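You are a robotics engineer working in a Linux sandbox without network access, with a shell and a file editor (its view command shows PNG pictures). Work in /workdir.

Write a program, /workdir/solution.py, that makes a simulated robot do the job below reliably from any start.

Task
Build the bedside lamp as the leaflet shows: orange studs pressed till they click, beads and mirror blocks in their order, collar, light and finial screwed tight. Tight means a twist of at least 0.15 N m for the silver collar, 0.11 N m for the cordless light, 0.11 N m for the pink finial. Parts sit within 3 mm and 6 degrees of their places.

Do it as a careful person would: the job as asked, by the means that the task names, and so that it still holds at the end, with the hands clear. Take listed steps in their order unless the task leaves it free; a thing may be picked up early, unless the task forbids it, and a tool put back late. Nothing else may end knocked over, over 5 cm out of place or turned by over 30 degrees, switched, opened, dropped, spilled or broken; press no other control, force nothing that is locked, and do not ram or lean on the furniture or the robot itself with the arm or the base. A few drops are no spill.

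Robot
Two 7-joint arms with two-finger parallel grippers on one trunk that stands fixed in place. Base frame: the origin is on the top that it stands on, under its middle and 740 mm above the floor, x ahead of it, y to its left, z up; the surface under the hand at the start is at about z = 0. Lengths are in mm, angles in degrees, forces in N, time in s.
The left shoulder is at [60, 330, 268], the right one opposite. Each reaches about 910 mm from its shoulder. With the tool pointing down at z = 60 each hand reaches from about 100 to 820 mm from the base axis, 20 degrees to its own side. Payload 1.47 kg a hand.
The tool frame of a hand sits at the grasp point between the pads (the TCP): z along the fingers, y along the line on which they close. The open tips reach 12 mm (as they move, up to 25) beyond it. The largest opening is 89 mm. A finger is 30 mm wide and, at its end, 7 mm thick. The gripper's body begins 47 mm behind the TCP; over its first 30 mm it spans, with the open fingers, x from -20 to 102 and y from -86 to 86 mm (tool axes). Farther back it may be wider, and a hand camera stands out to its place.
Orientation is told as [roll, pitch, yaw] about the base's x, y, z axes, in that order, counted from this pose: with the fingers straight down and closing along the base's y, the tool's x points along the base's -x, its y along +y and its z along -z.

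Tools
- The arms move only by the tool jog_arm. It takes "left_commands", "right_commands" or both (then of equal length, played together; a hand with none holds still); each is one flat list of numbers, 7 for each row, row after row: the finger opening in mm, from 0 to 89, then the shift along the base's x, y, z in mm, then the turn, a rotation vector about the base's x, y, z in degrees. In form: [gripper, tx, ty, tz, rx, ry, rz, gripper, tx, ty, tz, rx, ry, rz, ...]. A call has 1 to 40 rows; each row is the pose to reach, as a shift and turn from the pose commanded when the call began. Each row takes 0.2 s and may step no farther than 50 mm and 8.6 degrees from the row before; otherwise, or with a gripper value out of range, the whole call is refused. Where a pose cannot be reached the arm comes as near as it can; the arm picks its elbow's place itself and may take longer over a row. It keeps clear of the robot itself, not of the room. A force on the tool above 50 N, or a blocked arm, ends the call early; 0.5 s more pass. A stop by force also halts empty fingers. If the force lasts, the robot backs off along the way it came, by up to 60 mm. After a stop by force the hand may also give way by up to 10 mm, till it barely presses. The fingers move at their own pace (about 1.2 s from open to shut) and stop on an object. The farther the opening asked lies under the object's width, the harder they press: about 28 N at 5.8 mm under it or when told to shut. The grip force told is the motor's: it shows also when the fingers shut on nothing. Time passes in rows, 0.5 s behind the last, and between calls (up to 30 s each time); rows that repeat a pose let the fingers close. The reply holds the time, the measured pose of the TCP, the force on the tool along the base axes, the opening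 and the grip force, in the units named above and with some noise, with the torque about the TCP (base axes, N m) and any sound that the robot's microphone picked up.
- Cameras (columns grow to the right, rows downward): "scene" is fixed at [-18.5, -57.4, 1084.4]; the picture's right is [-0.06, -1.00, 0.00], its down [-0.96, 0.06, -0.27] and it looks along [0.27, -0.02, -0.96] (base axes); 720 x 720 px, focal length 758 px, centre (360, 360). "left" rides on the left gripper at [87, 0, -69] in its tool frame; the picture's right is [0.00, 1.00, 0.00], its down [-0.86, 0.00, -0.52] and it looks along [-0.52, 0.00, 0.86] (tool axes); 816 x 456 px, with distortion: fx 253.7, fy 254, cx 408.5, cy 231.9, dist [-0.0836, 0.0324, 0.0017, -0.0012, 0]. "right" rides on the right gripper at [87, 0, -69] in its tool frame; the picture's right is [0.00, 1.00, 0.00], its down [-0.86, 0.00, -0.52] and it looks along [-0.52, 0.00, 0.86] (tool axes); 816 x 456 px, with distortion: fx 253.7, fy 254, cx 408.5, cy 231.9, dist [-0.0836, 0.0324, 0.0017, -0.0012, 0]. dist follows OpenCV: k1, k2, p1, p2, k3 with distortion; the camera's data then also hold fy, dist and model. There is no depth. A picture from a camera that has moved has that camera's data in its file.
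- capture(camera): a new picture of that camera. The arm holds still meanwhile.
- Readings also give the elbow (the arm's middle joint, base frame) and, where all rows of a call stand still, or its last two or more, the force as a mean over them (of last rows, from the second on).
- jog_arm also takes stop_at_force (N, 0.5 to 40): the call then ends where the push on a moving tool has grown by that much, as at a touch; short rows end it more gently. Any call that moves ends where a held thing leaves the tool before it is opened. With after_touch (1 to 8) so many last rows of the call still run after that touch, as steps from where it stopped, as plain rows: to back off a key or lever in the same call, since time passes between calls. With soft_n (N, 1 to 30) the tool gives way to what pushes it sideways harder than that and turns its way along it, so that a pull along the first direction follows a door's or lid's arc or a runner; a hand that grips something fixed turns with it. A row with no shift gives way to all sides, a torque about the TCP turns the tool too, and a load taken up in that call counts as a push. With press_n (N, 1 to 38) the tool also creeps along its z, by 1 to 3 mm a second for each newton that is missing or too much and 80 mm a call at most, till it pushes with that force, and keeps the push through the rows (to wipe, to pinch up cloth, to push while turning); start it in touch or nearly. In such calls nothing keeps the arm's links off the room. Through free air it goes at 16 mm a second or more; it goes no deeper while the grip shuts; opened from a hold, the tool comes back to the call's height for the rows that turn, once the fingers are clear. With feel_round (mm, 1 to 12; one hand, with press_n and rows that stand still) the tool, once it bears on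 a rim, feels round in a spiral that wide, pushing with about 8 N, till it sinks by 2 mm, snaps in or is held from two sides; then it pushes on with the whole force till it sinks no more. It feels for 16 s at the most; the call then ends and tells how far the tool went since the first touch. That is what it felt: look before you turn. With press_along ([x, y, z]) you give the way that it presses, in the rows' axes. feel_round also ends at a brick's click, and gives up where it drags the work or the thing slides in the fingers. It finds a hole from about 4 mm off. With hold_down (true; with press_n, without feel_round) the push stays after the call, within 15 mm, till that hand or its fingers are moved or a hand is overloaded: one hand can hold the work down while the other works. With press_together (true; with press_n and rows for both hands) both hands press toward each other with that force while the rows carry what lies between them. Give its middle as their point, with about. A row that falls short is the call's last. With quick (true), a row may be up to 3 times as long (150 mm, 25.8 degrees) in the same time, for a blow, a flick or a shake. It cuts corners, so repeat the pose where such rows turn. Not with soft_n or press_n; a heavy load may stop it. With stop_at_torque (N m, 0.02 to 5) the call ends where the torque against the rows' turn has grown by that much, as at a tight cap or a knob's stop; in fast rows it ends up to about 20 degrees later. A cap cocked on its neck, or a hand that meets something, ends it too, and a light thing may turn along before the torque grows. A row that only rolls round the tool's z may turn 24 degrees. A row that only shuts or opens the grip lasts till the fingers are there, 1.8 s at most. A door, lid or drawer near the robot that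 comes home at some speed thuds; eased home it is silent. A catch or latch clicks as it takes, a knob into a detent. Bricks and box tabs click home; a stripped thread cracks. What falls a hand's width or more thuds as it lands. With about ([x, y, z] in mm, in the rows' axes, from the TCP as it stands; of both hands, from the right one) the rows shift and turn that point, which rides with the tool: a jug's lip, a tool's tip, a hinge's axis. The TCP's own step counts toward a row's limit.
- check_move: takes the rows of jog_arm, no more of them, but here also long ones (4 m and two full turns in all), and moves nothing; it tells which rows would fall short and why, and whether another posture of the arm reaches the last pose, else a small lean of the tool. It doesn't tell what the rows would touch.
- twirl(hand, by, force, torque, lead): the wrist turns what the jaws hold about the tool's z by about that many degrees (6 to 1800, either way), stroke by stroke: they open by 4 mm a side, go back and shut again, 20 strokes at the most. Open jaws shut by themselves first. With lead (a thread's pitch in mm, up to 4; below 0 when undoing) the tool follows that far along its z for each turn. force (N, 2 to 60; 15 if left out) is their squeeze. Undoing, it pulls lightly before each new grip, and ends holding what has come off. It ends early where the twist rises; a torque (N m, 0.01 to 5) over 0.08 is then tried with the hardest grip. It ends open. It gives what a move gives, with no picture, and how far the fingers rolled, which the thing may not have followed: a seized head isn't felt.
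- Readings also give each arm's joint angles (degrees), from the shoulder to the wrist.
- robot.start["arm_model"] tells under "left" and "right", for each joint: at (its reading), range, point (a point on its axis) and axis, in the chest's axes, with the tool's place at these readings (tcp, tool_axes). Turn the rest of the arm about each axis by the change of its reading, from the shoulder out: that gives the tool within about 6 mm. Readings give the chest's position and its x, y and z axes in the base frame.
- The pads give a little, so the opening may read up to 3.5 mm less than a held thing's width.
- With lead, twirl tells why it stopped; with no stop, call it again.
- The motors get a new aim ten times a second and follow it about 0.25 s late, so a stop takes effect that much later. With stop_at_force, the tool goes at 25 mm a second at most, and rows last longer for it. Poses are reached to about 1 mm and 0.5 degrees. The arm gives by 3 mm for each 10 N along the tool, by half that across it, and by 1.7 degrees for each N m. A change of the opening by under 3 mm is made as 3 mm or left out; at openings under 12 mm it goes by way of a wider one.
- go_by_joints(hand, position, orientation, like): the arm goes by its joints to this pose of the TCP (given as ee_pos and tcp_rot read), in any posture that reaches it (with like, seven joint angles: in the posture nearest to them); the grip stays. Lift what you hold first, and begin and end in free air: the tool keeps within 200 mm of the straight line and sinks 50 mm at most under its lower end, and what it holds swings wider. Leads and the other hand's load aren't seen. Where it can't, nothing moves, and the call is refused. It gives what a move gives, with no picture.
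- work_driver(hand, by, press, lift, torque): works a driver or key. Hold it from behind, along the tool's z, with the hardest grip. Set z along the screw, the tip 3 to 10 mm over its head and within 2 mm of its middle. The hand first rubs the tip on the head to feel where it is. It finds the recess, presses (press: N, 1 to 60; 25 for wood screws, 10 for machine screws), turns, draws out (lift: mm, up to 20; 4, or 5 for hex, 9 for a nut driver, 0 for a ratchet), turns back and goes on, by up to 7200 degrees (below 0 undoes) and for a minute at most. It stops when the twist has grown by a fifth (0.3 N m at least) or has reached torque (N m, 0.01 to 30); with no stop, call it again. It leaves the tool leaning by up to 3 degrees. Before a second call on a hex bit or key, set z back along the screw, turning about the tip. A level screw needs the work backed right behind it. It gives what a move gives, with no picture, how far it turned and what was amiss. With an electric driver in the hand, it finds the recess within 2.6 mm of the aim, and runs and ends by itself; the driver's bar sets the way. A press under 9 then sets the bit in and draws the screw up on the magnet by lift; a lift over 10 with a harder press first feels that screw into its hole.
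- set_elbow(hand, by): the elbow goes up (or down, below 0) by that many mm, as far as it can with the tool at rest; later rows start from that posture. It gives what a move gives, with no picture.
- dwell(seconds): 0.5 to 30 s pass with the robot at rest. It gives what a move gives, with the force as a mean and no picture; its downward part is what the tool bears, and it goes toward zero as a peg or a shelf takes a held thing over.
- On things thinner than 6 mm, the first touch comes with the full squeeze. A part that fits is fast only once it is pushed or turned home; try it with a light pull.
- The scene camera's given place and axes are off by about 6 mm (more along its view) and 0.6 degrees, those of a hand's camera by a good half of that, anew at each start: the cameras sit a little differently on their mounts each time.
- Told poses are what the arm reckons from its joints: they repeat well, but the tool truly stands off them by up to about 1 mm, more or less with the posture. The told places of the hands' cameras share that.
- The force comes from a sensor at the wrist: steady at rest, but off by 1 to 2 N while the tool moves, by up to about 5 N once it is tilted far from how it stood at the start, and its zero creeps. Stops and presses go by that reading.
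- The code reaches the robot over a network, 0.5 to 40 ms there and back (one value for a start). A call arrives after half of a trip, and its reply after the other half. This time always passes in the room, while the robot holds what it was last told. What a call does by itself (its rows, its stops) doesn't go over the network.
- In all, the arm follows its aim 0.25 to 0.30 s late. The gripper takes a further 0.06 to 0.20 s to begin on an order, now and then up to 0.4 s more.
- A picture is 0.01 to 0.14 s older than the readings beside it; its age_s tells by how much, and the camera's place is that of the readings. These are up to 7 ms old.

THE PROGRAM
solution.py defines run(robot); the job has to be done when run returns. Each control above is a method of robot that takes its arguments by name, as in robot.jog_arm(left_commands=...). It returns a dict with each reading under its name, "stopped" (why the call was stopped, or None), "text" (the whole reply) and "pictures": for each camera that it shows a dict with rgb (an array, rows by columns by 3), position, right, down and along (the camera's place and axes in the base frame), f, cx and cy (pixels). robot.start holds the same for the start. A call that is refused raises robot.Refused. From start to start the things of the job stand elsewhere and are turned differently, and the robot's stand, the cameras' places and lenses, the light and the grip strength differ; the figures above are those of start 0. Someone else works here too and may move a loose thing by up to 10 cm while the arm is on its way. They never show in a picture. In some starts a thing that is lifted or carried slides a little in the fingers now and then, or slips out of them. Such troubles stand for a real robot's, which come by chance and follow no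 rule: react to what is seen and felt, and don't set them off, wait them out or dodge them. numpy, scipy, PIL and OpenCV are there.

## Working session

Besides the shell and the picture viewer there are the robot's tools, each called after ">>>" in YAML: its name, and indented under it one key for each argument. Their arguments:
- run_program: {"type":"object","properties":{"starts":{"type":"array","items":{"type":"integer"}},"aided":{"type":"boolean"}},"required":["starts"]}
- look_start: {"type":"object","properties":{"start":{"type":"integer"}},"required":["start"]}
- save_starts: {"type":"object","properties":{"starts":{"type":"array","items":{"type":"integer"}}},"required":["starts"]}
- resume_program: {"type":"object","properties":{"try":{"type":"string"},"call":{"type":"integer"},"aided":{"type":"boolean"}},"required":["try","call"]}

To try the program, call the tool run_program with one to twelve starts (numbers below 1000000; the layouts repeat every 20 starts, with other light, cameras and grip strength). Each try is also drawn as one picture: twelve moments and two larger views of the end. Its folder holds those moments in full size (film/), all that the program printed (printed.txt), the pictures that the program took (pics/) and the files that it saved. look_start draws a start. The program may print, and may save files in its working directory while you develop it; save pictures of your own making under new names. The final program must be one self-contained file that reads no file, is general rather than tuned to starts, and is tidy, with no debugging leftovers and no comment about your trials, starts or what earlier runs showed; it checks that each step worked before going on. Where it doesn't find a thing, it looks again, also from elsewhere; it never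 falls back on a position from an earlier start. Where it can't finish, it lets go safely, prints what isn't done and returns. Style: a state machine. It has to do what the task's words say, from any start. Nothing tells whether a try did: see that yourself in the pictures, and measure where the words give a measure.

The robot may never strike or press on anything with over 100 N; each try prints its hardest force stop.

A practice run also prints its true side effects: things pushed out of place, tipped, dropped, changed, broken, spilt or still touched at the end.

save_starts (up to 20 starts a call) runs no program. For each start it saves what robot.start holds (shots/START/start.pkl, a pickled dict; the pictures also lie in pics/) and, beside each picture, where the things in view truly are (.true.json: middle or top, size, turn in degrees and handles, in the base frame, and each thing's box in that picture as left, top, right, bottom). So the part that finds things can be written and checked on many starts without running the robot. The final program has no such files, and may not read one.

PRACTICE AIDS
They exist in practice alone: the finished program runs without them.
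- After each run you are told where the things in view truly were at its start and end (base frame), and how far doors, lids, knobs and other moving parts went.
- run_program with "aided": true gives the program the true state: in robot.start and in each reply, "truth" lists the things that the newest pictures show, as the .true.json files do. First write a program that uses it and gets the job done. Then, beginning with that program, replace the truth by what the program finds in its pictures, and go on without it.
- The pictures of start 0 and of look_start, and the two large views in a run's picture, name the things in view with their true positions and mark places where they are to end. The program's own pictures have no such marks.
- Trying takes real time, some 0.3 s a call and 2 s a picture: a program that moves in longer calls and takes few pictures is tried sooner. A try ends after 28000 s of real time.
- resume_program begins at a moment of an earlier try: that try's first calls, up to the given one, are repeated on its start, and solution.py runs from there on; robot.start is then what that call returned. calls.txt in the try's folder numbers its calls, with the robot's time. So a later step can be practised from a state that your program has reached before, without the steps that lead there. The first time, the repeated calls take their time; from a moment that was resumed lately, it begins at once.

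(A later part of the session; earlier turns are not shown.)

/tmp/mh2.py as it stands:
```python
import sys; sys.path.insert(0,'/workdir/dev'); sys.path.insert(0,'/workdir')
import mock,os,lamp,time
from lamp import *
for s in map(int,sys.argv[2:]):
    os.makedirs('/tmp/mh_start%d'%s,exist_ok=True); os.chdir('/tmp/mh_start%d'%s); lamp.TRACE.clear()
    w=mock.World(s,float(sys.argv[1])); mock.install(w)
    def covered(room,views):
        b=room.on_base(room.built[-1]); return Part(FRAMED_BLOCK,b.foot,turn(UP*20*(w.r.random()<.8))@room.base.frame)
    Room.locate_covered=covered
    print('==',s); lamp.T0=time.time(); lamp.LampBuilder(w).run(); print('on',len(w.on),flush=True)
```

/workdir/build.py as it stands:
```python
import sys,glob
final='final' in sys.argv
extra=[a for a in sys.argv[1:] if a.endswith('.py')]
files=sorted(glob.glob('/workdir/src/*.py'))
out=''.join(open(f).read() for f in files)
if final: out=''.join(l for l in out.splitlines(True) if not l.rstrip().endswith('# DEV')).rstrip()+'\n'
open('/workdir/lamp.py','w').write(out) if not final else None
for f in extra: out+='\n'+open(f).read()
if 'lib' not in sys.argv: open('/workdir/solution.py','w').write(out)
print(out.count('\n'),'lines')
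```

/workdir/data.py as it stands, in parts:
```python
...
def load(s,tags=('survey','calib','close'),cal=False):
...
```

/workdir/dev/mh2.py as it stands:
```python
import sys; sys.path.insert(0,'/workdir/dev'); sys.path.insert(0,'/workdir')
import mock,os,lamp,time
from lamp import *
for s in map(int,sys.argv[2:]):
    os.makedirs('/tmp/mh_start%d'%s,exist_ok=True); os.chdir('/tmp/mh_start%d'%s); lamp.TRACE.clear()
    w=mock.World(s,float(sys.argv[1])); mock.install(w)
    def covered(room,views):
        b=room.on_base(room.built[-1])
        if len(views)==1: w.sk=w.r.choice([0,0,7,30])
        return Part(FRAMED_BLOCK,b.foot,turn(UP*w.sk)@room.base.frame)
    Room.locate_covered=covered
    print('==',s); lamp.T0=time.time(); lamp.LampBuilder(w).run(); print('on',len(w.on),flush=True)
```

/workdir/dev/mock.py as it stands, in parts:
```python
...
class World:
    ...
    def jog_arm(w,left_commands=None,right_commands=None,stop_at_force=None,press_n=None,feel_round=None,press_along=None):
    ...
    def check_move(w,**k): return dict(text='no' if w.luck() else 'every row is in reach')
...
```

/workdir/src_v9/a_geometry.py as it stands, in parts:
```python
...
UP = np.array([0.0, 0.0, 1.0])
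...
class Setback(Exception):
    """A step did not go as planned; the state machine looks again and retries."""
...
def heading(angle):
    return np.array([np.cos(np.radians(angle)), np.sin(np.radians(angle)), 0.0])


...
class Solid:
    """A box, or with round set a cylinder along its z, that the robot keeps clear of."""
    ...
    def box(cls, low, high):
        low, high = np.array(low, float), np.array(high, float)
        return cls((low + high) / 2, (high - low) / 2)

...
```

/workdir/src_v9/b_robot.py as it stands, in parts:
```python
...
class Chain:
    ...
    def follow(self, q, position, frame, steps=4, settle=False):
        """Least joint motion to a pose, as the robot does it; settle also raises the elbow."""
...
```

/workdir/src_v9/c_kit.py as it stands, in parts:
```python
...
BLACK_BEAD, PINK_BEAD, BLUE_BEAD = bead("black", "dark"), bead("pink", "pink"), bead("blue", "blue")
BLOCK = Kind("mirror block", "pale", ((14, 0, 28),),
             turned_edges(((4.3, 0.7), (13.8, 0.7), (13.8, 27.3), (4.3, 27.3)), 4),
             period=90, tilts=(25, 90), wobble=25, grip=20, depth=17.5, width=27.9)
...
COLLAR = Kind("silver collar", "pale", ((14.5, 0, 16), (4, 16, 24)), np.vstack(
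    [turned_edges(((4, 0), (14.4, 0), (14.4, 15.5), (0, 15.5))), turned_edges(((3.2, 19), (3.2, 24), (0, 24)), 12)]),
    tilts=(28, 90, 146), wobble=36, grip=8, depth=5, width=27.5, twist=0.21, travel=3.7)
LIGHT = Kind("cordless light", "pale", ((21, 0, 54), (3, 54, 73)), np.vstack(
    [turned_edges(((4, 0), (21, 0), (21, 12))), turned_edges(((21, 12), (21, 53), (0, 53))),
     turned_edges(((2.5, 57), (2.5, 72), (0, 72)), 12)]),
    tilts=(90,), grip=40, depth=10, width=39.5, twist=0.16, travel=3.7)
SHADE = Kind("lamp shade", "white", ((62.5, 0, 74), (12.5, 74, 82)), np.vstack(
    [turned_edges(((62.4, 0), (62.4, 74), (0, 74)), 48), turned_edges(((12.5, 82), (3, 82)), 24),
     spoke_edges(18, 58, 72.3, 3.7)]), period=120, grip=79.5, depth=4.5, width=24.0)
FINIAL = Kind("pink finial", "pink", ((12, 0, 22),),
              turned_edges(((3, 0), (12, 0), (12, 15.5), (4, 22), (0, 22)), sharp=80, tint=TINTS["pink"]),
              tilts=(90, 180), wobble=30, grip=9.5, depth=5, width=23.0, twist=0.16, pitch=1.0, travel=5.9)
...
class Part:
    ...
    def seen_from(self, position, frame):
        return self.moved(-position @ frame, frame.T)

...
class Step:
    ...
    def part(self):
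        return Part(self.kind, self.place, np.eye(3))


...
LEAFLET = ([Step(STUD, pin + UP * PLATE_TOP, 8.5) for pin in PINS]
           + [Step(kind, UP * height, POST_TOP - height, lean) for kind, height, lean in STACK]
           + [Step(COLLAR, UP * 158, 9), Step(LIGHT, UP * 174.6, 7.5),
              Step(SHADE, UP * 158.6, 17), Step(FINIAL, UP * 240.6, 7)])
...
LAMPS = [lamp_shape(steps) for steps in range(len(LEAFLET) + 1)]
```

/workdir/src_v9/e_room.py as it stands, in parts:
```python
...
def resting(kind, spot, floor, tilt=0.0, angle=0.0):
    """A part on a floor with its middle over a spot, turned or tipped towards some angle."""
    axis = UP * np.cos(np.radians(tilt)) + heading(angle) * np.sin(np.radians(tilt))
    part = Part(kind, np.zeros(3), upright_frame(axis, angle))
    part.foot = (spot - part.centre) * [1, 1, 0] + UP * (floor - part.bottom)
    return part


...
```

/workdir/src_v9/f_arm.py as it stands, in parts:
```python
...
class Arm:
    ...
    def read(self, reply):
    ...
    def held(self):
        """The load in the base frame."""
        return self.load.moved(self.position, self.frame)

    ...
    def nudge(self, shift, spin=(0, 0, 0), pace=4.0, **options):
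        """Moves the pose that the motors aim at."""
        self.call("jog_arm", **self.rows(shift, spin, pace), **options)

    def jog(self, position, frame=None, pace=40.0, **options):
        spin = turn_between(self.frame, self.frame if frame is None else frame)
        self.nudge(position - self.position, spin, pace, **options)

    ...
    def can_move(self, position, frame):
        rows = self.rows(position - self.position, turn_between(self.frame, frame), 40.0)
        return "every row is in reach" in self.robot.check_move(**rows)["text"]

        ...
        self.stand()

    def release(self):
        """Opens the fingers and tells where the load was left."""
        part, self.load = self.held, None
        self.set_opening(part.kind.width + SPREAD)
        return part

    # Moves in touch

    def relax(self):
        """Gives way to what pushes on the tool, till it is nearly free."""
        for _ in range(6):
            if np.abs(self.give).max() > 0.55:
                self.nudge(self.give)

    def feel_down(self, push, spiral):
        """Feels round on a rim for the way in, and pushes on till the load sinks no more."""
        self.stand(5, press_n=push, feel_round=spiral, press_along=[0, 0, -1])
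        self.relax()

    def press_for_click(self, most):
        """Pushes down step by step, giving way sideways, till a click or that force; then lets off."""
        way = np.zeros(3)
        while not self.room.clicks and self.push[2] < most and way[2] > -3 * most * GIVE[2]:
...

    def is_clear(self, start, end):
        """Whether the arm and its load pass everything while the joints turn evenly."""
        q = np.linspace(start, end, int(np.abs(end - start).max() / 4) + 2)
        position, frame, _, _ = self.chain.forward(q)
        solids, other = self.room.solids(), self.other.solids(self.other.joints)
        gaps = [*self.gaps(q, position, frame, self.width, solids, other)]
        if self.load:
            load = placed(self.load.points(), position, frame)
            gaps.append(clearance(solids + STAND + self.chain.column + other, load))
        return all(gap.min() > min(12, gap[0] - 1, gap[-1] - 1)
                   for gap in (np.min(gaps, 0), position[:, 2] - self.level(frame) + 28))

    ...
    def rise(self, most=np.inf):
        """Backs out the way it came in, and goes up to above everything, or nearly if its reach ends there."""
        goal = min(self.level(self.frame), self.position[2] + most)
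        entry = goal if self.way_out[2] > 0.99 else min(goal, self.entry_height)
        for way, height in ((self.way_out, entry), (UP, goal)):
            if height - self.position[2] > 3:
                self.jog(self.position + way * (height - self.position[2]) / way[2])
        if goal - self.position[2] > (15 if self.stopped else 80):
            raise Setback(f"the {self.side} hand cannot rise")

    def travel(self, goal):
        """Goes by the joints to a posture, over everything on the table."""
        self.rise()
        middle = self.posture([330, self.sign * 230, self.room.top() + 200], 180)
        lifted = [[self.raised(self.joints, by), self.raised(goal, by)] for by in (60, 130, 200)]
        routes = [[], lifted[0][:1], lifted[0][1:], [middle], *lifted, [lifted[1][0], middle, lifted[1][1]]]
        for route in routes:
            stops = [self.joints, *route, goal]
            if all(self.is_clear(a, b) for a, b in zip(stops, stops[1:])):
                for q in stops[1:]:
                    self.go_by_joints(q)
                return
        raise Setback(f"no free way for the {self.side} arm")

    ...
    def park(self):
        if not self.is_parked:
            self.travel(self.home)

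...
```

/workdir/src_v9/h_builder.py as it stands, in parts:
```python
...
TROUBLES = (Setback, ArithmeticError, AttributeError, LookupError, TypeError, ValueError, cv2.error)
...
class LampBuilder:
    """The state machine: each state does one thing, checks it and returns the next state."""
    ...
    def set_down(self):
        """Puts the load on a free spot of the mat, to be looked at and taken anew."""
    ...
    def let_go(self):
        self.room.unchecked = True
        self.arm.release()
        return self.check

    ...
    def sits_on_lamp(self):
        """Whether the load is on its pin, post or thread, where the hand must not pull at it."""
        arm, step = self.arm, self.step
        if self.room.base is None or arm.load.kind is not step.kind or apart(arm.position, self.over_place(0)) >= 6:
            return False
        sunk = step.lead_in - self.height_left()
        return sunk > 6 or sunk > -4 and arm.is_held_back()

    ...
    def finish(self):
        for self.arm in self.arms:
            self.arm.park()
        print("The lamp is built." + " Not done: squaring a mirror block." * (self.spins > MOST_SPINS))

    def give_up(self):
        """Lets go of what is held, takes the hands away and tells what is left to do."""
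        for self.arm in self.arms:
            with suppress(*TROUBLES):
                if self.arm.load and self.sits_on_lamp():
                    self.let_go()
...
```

View /workdir/pics/m.png

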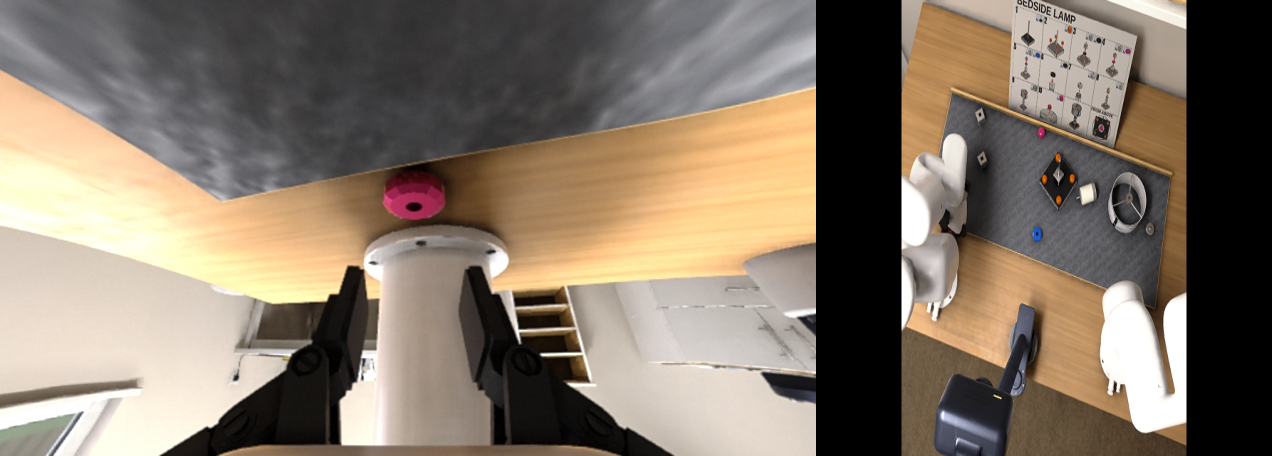

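```bash
cd /workdir; cat > dev/diag142.py <<'E'
def show(tag,r):
    print(tag, r['stopped'], np.round(r['left_ee_pos'],1), np.round(r['left_tcp_rot']), 'F',np.round(r['left_contact_force']), 'M',np.round(r['left_moment'],2),'w',r['left_grip_width'], np.round(r['left_joint angles']))
def run(robot):
    r=robot.start; show('start',r); print(r['text'][:300])
    g=0
    def rows(d,n=1): return sum(([g,*(np.array(d)*(i+1)/n),0,0,0] for i in range(n)),[])
    for name,d in (('up',[0,0,40]),('out',[30,0,20]),('up5',[0,0,5])):
        print(name, robot.check_move(left_commands=rows(d))['text'][:200])
    r=robot.jog_arm(left_commands=rows([0,0,200],5)); show('up200',r); print(r['text'][:250])
    r=robot.jog_arm(left_commands=rows([20,0,10],4)); show('out',r)
E
cat > solution.py <<'E'
import numpy as np
E
cat dev/diag142.py >> solution.py
```

```text
(no output)
```

>>> resume_program:
  try: "028_start142"
  call: 372
  aided: true

```text
start 142: the program ran to its end; ended at 614 s after 5 calls; force stops 1, the hardest at 50 N; side effects: ml stack2 is still touched; picture: runs/029_start142/film.png
truly, at the start (base frame, mm): lamp base middle [395.0, -30.0, 93.0], turned 149.0 degrees; black bead middle [283.0, -61.0, 17.0], turned 131.0 degrees; mirror block middle [370.0, 259.0, 24.0], turned 45.0 degrees; pink bead middle [184.0, 260.0, 14.0], turned 76.0 degrees; mirror block middle [474.0, 298.0, 24.0], turned 40.0 degrees; blue bead middle [250.0, 15.0, 17.0], turned 93.0 degrees; mirror block middle [367.0, 114.0, 24.0], turned -60.0 degrees; black bead middle [308.0, 355.0, 17.0], turned 130.0 degrees; lamp shade middle [395.0, -285.0, 51.0], turned -90.0 degrees; orange gem stud middle [168.0, 82.0, 9.0], turned 119.0 degrees; orange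 gem stud middle [142.0, -22.0, 9.0], turned 107.0 degrees; orange gem stud middle [267.0, -309.0, 19.0], turned -55.0 degrees; orange gem stud middle [497.0, -280.0, 19.0], turned 25.0 degrees; silver collar middle [365.0, -384.0, 22.0], turned -51.0 degrees; cordless light middle [376.0, -139.0, 31.0], turned 119.0 degrees; pink finial middle [495.0, 62.0, 21.0], turned -159.0 degrees
truly, at the end (base frame, mm): lamp base middle [392.0, -29.0, 93.0], turned 150.0 degrees; black bead middle [392.0, -29.0, 39.0], turned 111.0 degrees; mirror block middle [370.0, 259.0, 24.0], turned 45.0 degrees; pink bead middle [182.0, 323.0, 25.0], turned -37.0 degrees; mirror block middle [474.0, 298.0, 24.0], turned 40.0 degrees; blue bead middle [250.0, 15.0, 17.0], turned 93.0 degrees; mirror block middle [393.0, -29.0, 59.0], turned 150.0 degrees; black bead middle [308.0, 355.0, 17.0], turned 130.0 degrees; lamp shade middle [395.0, -285.0, 51.0], turned -90.0 degrees; orange gem stud middle [379.0, 20.0, 41.0], turned 61.0 degrees; orange gem stud middle [343.0, -43.0, 41.0], turned 109.0 degrees; orange gem stud middle [406.0, -78.0, 41.0], turned 148.0 degrees; orange gem stud middle [441.0, -16.0, 41.0], turned -29.0 degrees; silver collar middle [365.0, -384.0, 22.0], turned -51.0 degrees; cordless light middle [383.0, -135.0, 29.0], turned 29.0 degrees; pink finial middle [495.0, 62.0, 21.0], turned -159.0 degrees
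start None [166.2 322.1  30.5] [  0. -30. 165.] F [-1.  0.  1.] M [-0.02 -0.12 -0.02] w 30.4 [-16. -22.  31. 175.  11.  55. -14.]
time: 611.3
left_ee_pos: [166.2, 322.1, 30.5]
left_tcp_rot: [0.1, -29.9, 165.0]
left_contact_force: [-0.7, 0.1, 0.6]
left_mean force: [-0.69, 0.14, 0.32]
left_moment: [-0.02, -0.12, -0.02]
left_grip_width: 30.4
left_grasp_force: 28.2
left_joint angles: [-16.0, -22.4, 31.2, 175.1, 11.0, 55.2, -13.6]

up left hand would fall short: row 1 (row 1: the arm would meet the robot's body; short by 31.0 mm and 0.0 degrees; no clear posture reaches the last pose from here; it does with the tool turned by [-4.0
out every row is in reach
up5 every row is in reach
up200 None [165.8 321.6  39.7] [  0. -30. 165.] F [-1.  1. -0.] M [-0.05 -0.08  0.01] w 30.4 [-15. -25.  30. 175.  12.  58. -14.]
time: 612.2
left_ee_pos: [165.8, 321.6, 39.7]
left_tcp_rot: [0.1, -30.0, 165.0]
left_contact_force: [-0.7, 0.6, -0.4]
left_moment: [-0.05, -0.08, 0.01]
left_grip_width: 30.4
left_grasp_force: 27.3
left_joint angles: [-15.0, -25.4, 30.4, 174.9, 11.7, 
out None [186.  321.6  49.6] [  0. -30. 165.] F [-1.  0. -0.] M [-0.06 -0.07  0.01] w 30.4 [-17. -23.  30. 171.   9.  60. -14.]
```

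```bash
cd /workdir; cp final_v9.py solution.py; python3 - <<'E'
import itertools
def show(run,lo,hi):
    L=[l.split() for l in open(f'/workdir/runs/{run}/calls.txt') if l[0].isdigit()]
    t=0; out=[]
    for l in L:
        d=float(l[1])-t; t=float(l[1])
        if lo<=int(l[0])<=hi: out.append({'jog_arm':'j','go_by_joints':'G','check_move':'','capture':'|','twirl':'T'}[l[3]]+('%.1f'%d if l[3] in('jog_arm','twirl') else '')+(' '.join(l[4:])))
    print(run,' '.join(o for o in out if o))
show('028_start142',75,260); show('028_start154',600,660)
E
grep -h -B3 "refused twirl" runs/*/trace.txt | cut -c1-330 | head -20; head -3 runs/028_start154/calls.txt
```

```text
028_start142 | G G G G j1.3 | j1.5 G j1.6 | j3.7 G G G G j2.4 | j2.7 j1.4 | j2.0 G | j7.1 | j1.8 j7.7 j1.2 j1.2 | j1.8 G j1.4 | j1.6 G j1.7 | j3.6 G j1.6 | j2.7 j1.4 | j2.0 G | j6.3 | j1.7 j8.4 j1.2 j1.2 | j1.8 G j1.4 | j1.6 G j1.6 | j4.5 G G G j2.4 | j2.6 j1.4 j2.0 G j2.6 j2.8 j1.2 j1.8 G j1.4 | j1.5 G j1.6 | j4.6 G j1.6 | j2.7 j1.3 | j1.8 G | j6.4 | j1.7 j8.4 j1.2 j1.2 | j1.8 G G G j1.4 | j2.3 G j1.6 | j2.9 G j1.6 | j2.6 j1.4 | j1.8 G | j6.3 | j9.2 G j1.8 j2.6 j1.2 j1.8 G G G j2.2 | j1.5 G j1.6 | j3.9 G j1.6 | j2.6 j1.4 | j1.9 G | j6.2 | j1.7 j9.5 j1.0 j1.2 j1.2 | j1.7 G G G
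028_start154 j0.9 j1.0 j0.9 j1.0 j1.2 j1.1 | G G G j2.6 | j2.0 G j2.0 | j3.3 G j2.0 | j2.6 j1.1 | j2.2 G | j2.5 j2.6 T51.3 T51.6 j58.1 j1.2 | G j1.0 j2.6 j1.5 T11.8 j0.8 j1.1 | G j0.9 j2.6 j1.4 T11.6 j1.4 j1.1 | G
1 3.0 s go_by_joints
2 5.1 s go_by_joints
3 8.1 s go_by_joints
```

>>> save_starts:
  starts: [142]

```text
shots/142: start.pkl, pics/000_scene.true.json, pics/000_right.true.json, pics/000_left.true.json
```

```bash
cd /workdir; cat > /tmp/e3.py <<'E'
import sys; sys.path.insert(0,'/workdir/dev'); from ed import *
sub(A,'''    def is_clear(self, start, end):
        """Whether the arm and its load pass everything while the joints turn evenly."""
        q = np.linspace(start, end, int(np.abs(end - start).max() / 4) + 2)
        position''','''    def is_clear(self, q):
        """Whether the arm and its load pass everything in a run of postures."""
        position''')
sub(A,'''            if all(self.is_clear(a, b) for a, b in zip(stops, stops[1:])):
''','''            legs = (np.linspace(a, b, int(np.abs(b - a).max() / 4) + 2) for a, b in zip(stops, stops[1:]))
            if all(map(self.is_clear, legs)):
''')
sub(A,'''        if goal - self.position[2] > (15 if self.stopped else 80):
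            raise Setback(f"the {self.side} hand cannot rise")
''','''        if goal - self.position[2] > 80 and not self.stopped:
            self.rise_aslant(goal - self.position[2])
        if goal - self.position[2] > (15 if self.stopped else 80):
            raise Setback(f"the {self.side} hand cannot rise")

    def rise_aslant(self, height):
        """Takes the steepest free way up, where the robot's own body bars the straight one."""
        shares = np.linspace(0, 1, 20)[:, None] ** 2
        for slant, angle in product((0.25, 0.5, 0.9, 1.4), range(0, 360, 30)):
            path = self.position + (UP + heading(angle) * slant) * height * shares
            q = self.chain.follow(np.tile(self.joints, (len(path), 1)), path, self.frame, 8)[0]
            if self.is_clear(q) and self.can_move(path[-1], self.frame):
                self.way_out = UP
                return self.jog(path[-1], stop_at_force=10)
''')
sub(H,'''        for self.arm in self.arms:
            with suppress(*TROUBLES):
                if self.arm.load and self.sits_on_lamp():
                    self.let_go()
                elif self.arm.load:
                    self.set_down()
            with suppress(*TROUBLES):
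                self.arm.park()
''','''        for self.arm in self.arms:
            with suppress(*TROUBLES):
                if self.arm.load and not self.sits_on_lamp():
                    self.set_down()
            with suppress(*TROUBLES):
                self.arm.lay_down()
            with suppress(*TROUBLES):
                self.arm.park()
''')
sub(A,'''    # Moves in touch
''','''    # Moves in touch

    def lay_down(self):
        """Lowers the load, if there is one, onto what is under it, and lets go once it bears."""
        if self.load:
            self.nudge(-UP * (self.held.bottom + 5), stop_at_force=4)
            if self.stopped:
                self.release()
''')
E
python3 /tmp/e3.py; grep -h "^mounts" runs/027_start62/trace.txt; cat > dev/stuck.py <<'E'
MODE=0
def run(robot):
    class Proxy:
        start=dict(pickle.load(open('/workdir/shots/142/start.pkl','rb')))
        def __getattr__(s,k): return getattr(robot,k)
    b=LampBuilder(Proxy()); room=b.room
    for a in b.arms: a.read(robot.start)
    room.mat=Solid.box((177,-440,-10),(511,420,10))
    room.base=resting(LAMPS[6],np.array([392.,-29,0]),10,0,150); room.built=[s.part for s in LEAFLET[:6]]
    for k,x,y in ((BLOCK,370,259),(BLOCK,474,298),(BLUE_BEAD,250,15),(BLACK_BEAD,308,355),(SHADE,395,-285),(COLLAR,365,-384),(FINIAL,495,62)):
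        room.loose.append(resting(k,np.array([x,y,0.]),10))
    room.loose.append(resting(LIGHT,np.array([383.,-135,0]),10,90,119))
    arm=b.arm=b.arms[0]; arm.opening=0.0
    arm.load=resting(PINK_BEAD,np.array([162.,323,0]),0).seen_from(arm.position,arm.frame)
    arm.rise(); print('risen',arm.position,arm.joints,arm.stopped)
    if MODE==0:
        b.set_down(); print('set down',b.part.centre); arm.park()
    else:
        def fail(): raise Setback('no')
        b.set_down=fail; b.give_up()
    print(open('trace.txt').read()[-1400:])
E
python3 build.py dev/stuck.py
```

```text
mounts [ 3.6  1.7 -4.4  0.1 -0.2  0.4] [-0.1  0.6 -5.7 -0.3 -0.3  0.4] mat [ 192. -438.  -10.] [512. 428.  10.] missing []
2037 lines
```

```bash
cd /workdir; sed -i 's/(177,-440,-10),(511,420,10)/(192,-438,-10),(512,428,10)/' dev/stuck.py; python3 build.py dev/stuck.py
```

```text
2037 lines
```

>>> resume_program:
  try: "028_start142"
  call: 372
  aided: true

```text
start 142: the program ran to its end; ended at 642 s after 23 calls; force stops 0; side effects: none; picture: runs/031_start142/film.png
truly, at the start (base frame, mm): lamp base middle [395.0, -30.0, 93.0], turned 149.0 degrees; black bead middle [283.0, -61.0, 17.0], turned 131.0 degrees; mirror block middle [370.0, 259.0, 24.0], turned 45.0 degrees; pink bead middle [184.0, 260.0, 14.0], turned 76.0 degrees; mirror block middle [474.0, 298.0, 24.0], turned 40.0 degrees; blue bead middle [250.0, 15.0, 17.0], turned 93.0 degrees; mirror block middle [367.0, 114.0, 24.0], turned -60.0 degrees; black bead middle [308.0, 355.0, 17.0], turned 130.0 degrees; lamp shade middle [395.0, -285.0, 51.0], turned -90.0 degrees; orange gem stud middle [168.0, 82.0, 9.0], turned 119.0 degrees; orange gem stud middle [142.0, -22.0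, 9.0], turned 107.0 degrees; orange gem stud middle [267.0, -309.0, 19.0], turned -55.0 degrees; orange gem stud middle [497.0, -280.0, 19.0], turned 25.0 degrees; silver collar middle [365.0, -384.0, 22.0], turned -51.0 degrees; cordless light middle [376.0, -139.0, 31.0], turned 119.0 degrees; pink finial middle [495.0, 62.0, 21.0], turned -159.0 degrees
truly, at the end (base frame, mm): lamp base middle [392.0, -29.0, 93.0], turned 150.0 degrees; black bead middle [392.0, -29.0, 39.0], turned 111.0 degrees; mirror block middle [370.0, 259.0, 24.0], turned 45.0 degrees; pink bead middle [326.0, 154.0, 17.0], turned -53.0 degrees; mirror block middle [474.0, 298.0, 24.0], turned 40.0 degrees; blue bead middle [250.0, 15.0, 17.0], turned 93.0 degrees; mirror block middle [393.0, -29.0, 59.0], turned 150.0 degrees; black bead middle [308.0, 355.0, 17.0], turned 130.0 degrees; lamp shade middle [395.0, -285.0, 51.0], turned -90.0 degrees; orange gem stud middle [379.0, 20.0, 41.0], turned 61.0 degrees; orange gem stud middle [343.0, -43.0, 41.0], turned 109.0 degrees; orange gem stud middle [406.0, -78.0, 41.0], turned 148.0 degrees; orange gem stud middle [441.0, -16.0, 41.0], turned -29.0 degrees; silver collar middle [365.0, -384.0, 22.0], turned -51.0 degrees; cordless light middle [383.0, -135.0, 29.0], turned 29.0 degrees; pink finial middle [495.0, 62.0, 21.0], turned -159.0 degrees
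risen [265.  321.7 237.4] [-20.  -29.4  23.3 140.    2.8  96.3 -17.8] None
set down [325.2 153.7  16.5]
      . l jog_a  [165.9 321.5  39.3] [  0 -30 165] F [-1  1  0] w 30.4    
      . l jog_a  [166.  321.6  39.2] [  0 -30 165] F [-1  0  0] w 30.4    
      . l jog_a {'stop_at_force': 10} [265.  321.7 237.4] [  0 -30 165] F [-1  0  0] w 30.4    
      . l go_by  [328.2 152.4 237.8] [  0 -25 150] F [0 0 0] w 30.4 [ 31  -8   1 122   1  90   2]   
      . l jog_a  [326.7 152.7  66.4] [  0 -25 150] F [0 0 0] w 30.4    
    in hand #0 pink bead score 0.00 -> 0.68 seen [-3.2  3.1] true [ 0.2 -0.4  0.1] tilt (5, 5)
      . l jog_a {'stop_at_force': 4} [327.3 152.7  42.4] [  0 -25 150] F [-1  0  1] w 30.4  row 10 (left hand): the force on the tool changed by as much as was asked; the commanded pose now lies on the row's lin  
      . l jog_a  [327.3 152.8  42.4] [  0 -25 150] F [0 0 0] w 45.6    
   set down [325. 154.  16.] tilt 0
      . l jog_a  [327.2 152.7 236.9] [  0 -25 150] F [0 0 0] w 45.6    
      . l go_by  [229.8 629.9 430.2] [   0    0 -130] F [0 0 0] w 45.6 [-62 -22   1 105   0  97 -11]
```

```bash
cd /workdir; sed -i 's/^MODE=0/MODE=1/' dev/stuck.py; python3 build.py dev/stuck.py
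```

```text
2037 lines
```

>>> resume_program:
  try: "028_start142"
  call: 372
  aided: true

```text
start 142: the program ran to its end; ended at 637 s after 19 calls; force stops 0; side effects: none; picture: runs/032_start142/film.png
truly, at the start (base frame, mm): lamp base middle [395.0, -30.0, 93.0], turned 149.0 degrees; black bead middle [283.0, -61.0, 17.0], turned 131.0 degrees; mirror block middle [370.0, 259.0, 24.0], turned 45.0 degrees; pink bead middle [184.0, 260.0, 14.0], turned 76.0 degrees; mirror block middle [474.0, 298.0, 24.0], turned 40.0 degrees; blue bead middle [250.0, 15.0, 17.0], turned 93.0 degrees; mirror block middle [367.0, 114.0, 24.0], turned -60.0 degrees; black bead middle [308.0, 355.0, 17.0], turned 130.0 degrees; lamp shade middle [395.0, -285.0, 51.0], turned -90.0 degrees; orange gem stud middle [168.0, 82.0, 9.0], turned 119.0 degrees; orange gem stud middle [142.0, -22.0, 9.0], turned 107.0 degrees; orange gem stud middle [267.0, -309.0, 19.0], turned -55.0 degrees; orange gem stud middle [497.0, -280.0, 19.0], turned 25.0 degrees; silver collar middle [365.0, -384.0, 22.0], turned -51.0 degrees; cordless light middle [376.0, -139.0, 31.0], turned 119.0 degrees; pink finial middle [495.0, 62.0, 21.0], turned -159.0 degrees
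truly, at the end (base frame, mm): lamp base middle [392.0, -29.0, 93.0], turned 150.0 degrees; black bead middle [392.0, -29.0, 39.0], turned 111.0 degrees; mirror block middle [370.0, 259.0, 24.0], turned 45.0 degrees; pink bead middle [261.0, 323.0, 17.0], turned -37.0 degrees; mirror block middle [474.0, 298.0, 24.0], turned 40.0 degrees; blue bead middle [250.0, 15.0, 17.0], turned 93.0 degrees; mirror block middle [393.0, -29.0, 59.0], turned 150.0 degrees; black bead middle [308.0, 355.0, 17.0], turned 130.0 degrees; lamp shade middle [395.0, -285.0, 51.0], turned -90.0 degrees; orange gem stud middle [379.0, 20.0, 41.0], turned 61.0 degrees; orange gem stud middle [343.0, -43.0, 41.0], turned 109.0 degrees; orange gem stud middle [406.0, -78.0, 41.0], turned 148.0 degrees; orange gem stud middle [441.0, -16.0, 41.0], turned -29.0 degrees; silver collar middle [365.0, -384.0, 22.0], turned -51.0 degrees; cordless light middle [383.0, -135.0, 29.0], turned 29.0 degrees; pink finial middle [495.0, 62.0, 21.0], turned -159.0 degrees
risen [264.9 322.  237.6] [-20.  -29.4  23.2 140.    2.7  96.3 -17.8] None
Not done: pink bead, mirror block, blue bead, mirror block, black bead, silver collar, cordless light, lamp shade, pink finial.
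      . l jog_a  [165.6 321.6  39.3] [  0 -30 165] F [-1  0  0] w 30.4    
      . l jog_a  [165.8 321.6  39.3] [  0 -30 165] F [-1  0  0] w 30.4    
      . l jog_a {'stop_at_force': 10} [264.9 322.  237.6] [  0 -30 165] F [0 1 0] w 30.4    
      . l jog_a {'stop_at_force': 4} [264.5 321.5  40.6] [  0 -30 165] F [0 1 1] w 30.4  row 38 (left hand): the force on the tool changed by as much as was asked; the commanded pose now lies on the row's lin  
      . l jog_a  [264.5 321.5  40.6] [  0 -30 165] F [-1  0  0] w 45.6    
      . l jog_a  [264.8 321.9 236.9] [  0 -30 165] F [0 0 0] w 45.6    
      . l go_by  [228.9 631.  429.8] [   0    0 -130] F [0 0 0] w 45.6 [-62 -22   1 105   0  97 -11]
```

```bash
cd /workdir; export OMP_NUM_THREADS=1 OPENBLAS_NUM_THREADS=1; python3 build.py lib >/dev/null; (timeout 300 python3 dev/mh2.py 0 3 10 > /tmp/a.txt 2>&1 &) ; timeout 300 python3 dev/mh2.py 0.02 2 5 > /tmp/b.txt 2>&1; sleep 20; cat /tmp/a.txt /tmp/b.txt | grep "==\|^on\|built\|Not done\|Error" | cut -c1-100; grep -l CRASH /tmp/mh_start*/trace.txt; rm -rf src_v10; cp -r src src_v10; python3 build.py final; cp solution.py final_v10.py; awk 'length>120' solution.py; python3 -c "import ast;ast.parse(open('solution.py').read())"; diff final_v9.py final_v10.py
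```

```text
== 3
The lamp is built.
on 15
== 2
The lamp is built.
on 15
== 5
Not done: orange stud, black bead, mirror block, pink bead, mirror block, blue bead, mirror block, b
on 3
1954 lines
1089a1090,1096
>     def lay_down(self):
>         """Lowers the load, if there is one, onto what is under it, and lets go once it bears."""
>         if self.load:
>             self.nudge(-UP * (self.held.bottom + 5), stop_at_force=4)
>             if self.stopped:
>                 self.release()
> 
1170,1172c1177,1178
<     def is_clear(self, start, end):
<         """Whether the arm and its load pass everything while the joints turn evenly."""
<         q = np.linspace(start, end, int(np.abs(end - start).max() / 4) + 2)
---
>     def is_clear(self, q):
>         """Whether the arm and its load pass everything in a run of postures."""
1192a1199,1200
>         if goal - self.position[2] > 80 and not self.stopped:
>             self.rise_aslant(goal - self.position[2])
1195a1204,1213
>     def rise_aslant(self, height):
>         """Takes the steepest free way up, where the robot's own body bars the straight one."""
>         shares = np.linspace(0, 1, 20)[:, None] ** 2
>         for slant, angle in product((0.25, 0.5, 0.9, 1.4), range(0, 360, 30)):
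>             path = self.position + (UP + heading(angle) * slant) * height * shares
>             q = self.chain.follow(np.tile(self.joints, (len(path), 1)), path, self.frame, 8)[0]
>             if self.is_clear(q) and self.can_move(path[-1], self.frame):
>                 self.way_out = UP
>                 return self.jog(path[-1], stop_at_force=10)
> 
1204c1222,1223
<             if all(self.is_clear(a, b) for a, b in zip(stops, stops[1:])):
---
>             legs = (np.linspace(a, b, int(np.abs(b - a).max() / 4) + 2) for a, b in zip(stops, stops[1:]))
>             if all(map(self.is_clear, legs)):
1924,1926c1943
<                 if self.arm.load and self.sits_on_lamp():
<                     self.let_go()
<                 elif self.arm.load:
---
>                 if self.arm.load and not self.sits_on_lamp():
1927a1945,1946
>             with suppress(*TROUBLES):
>                 self.arm.lay_down()
```

```bash
cd /workdir && cmp solution.py final_v10.py && echo same && python -c "import ast;ast.parse(open('solution.py').read());print('ok')" && wc solution.py
```

```text
same
ok
 1954 11699 96135 solution.py
```

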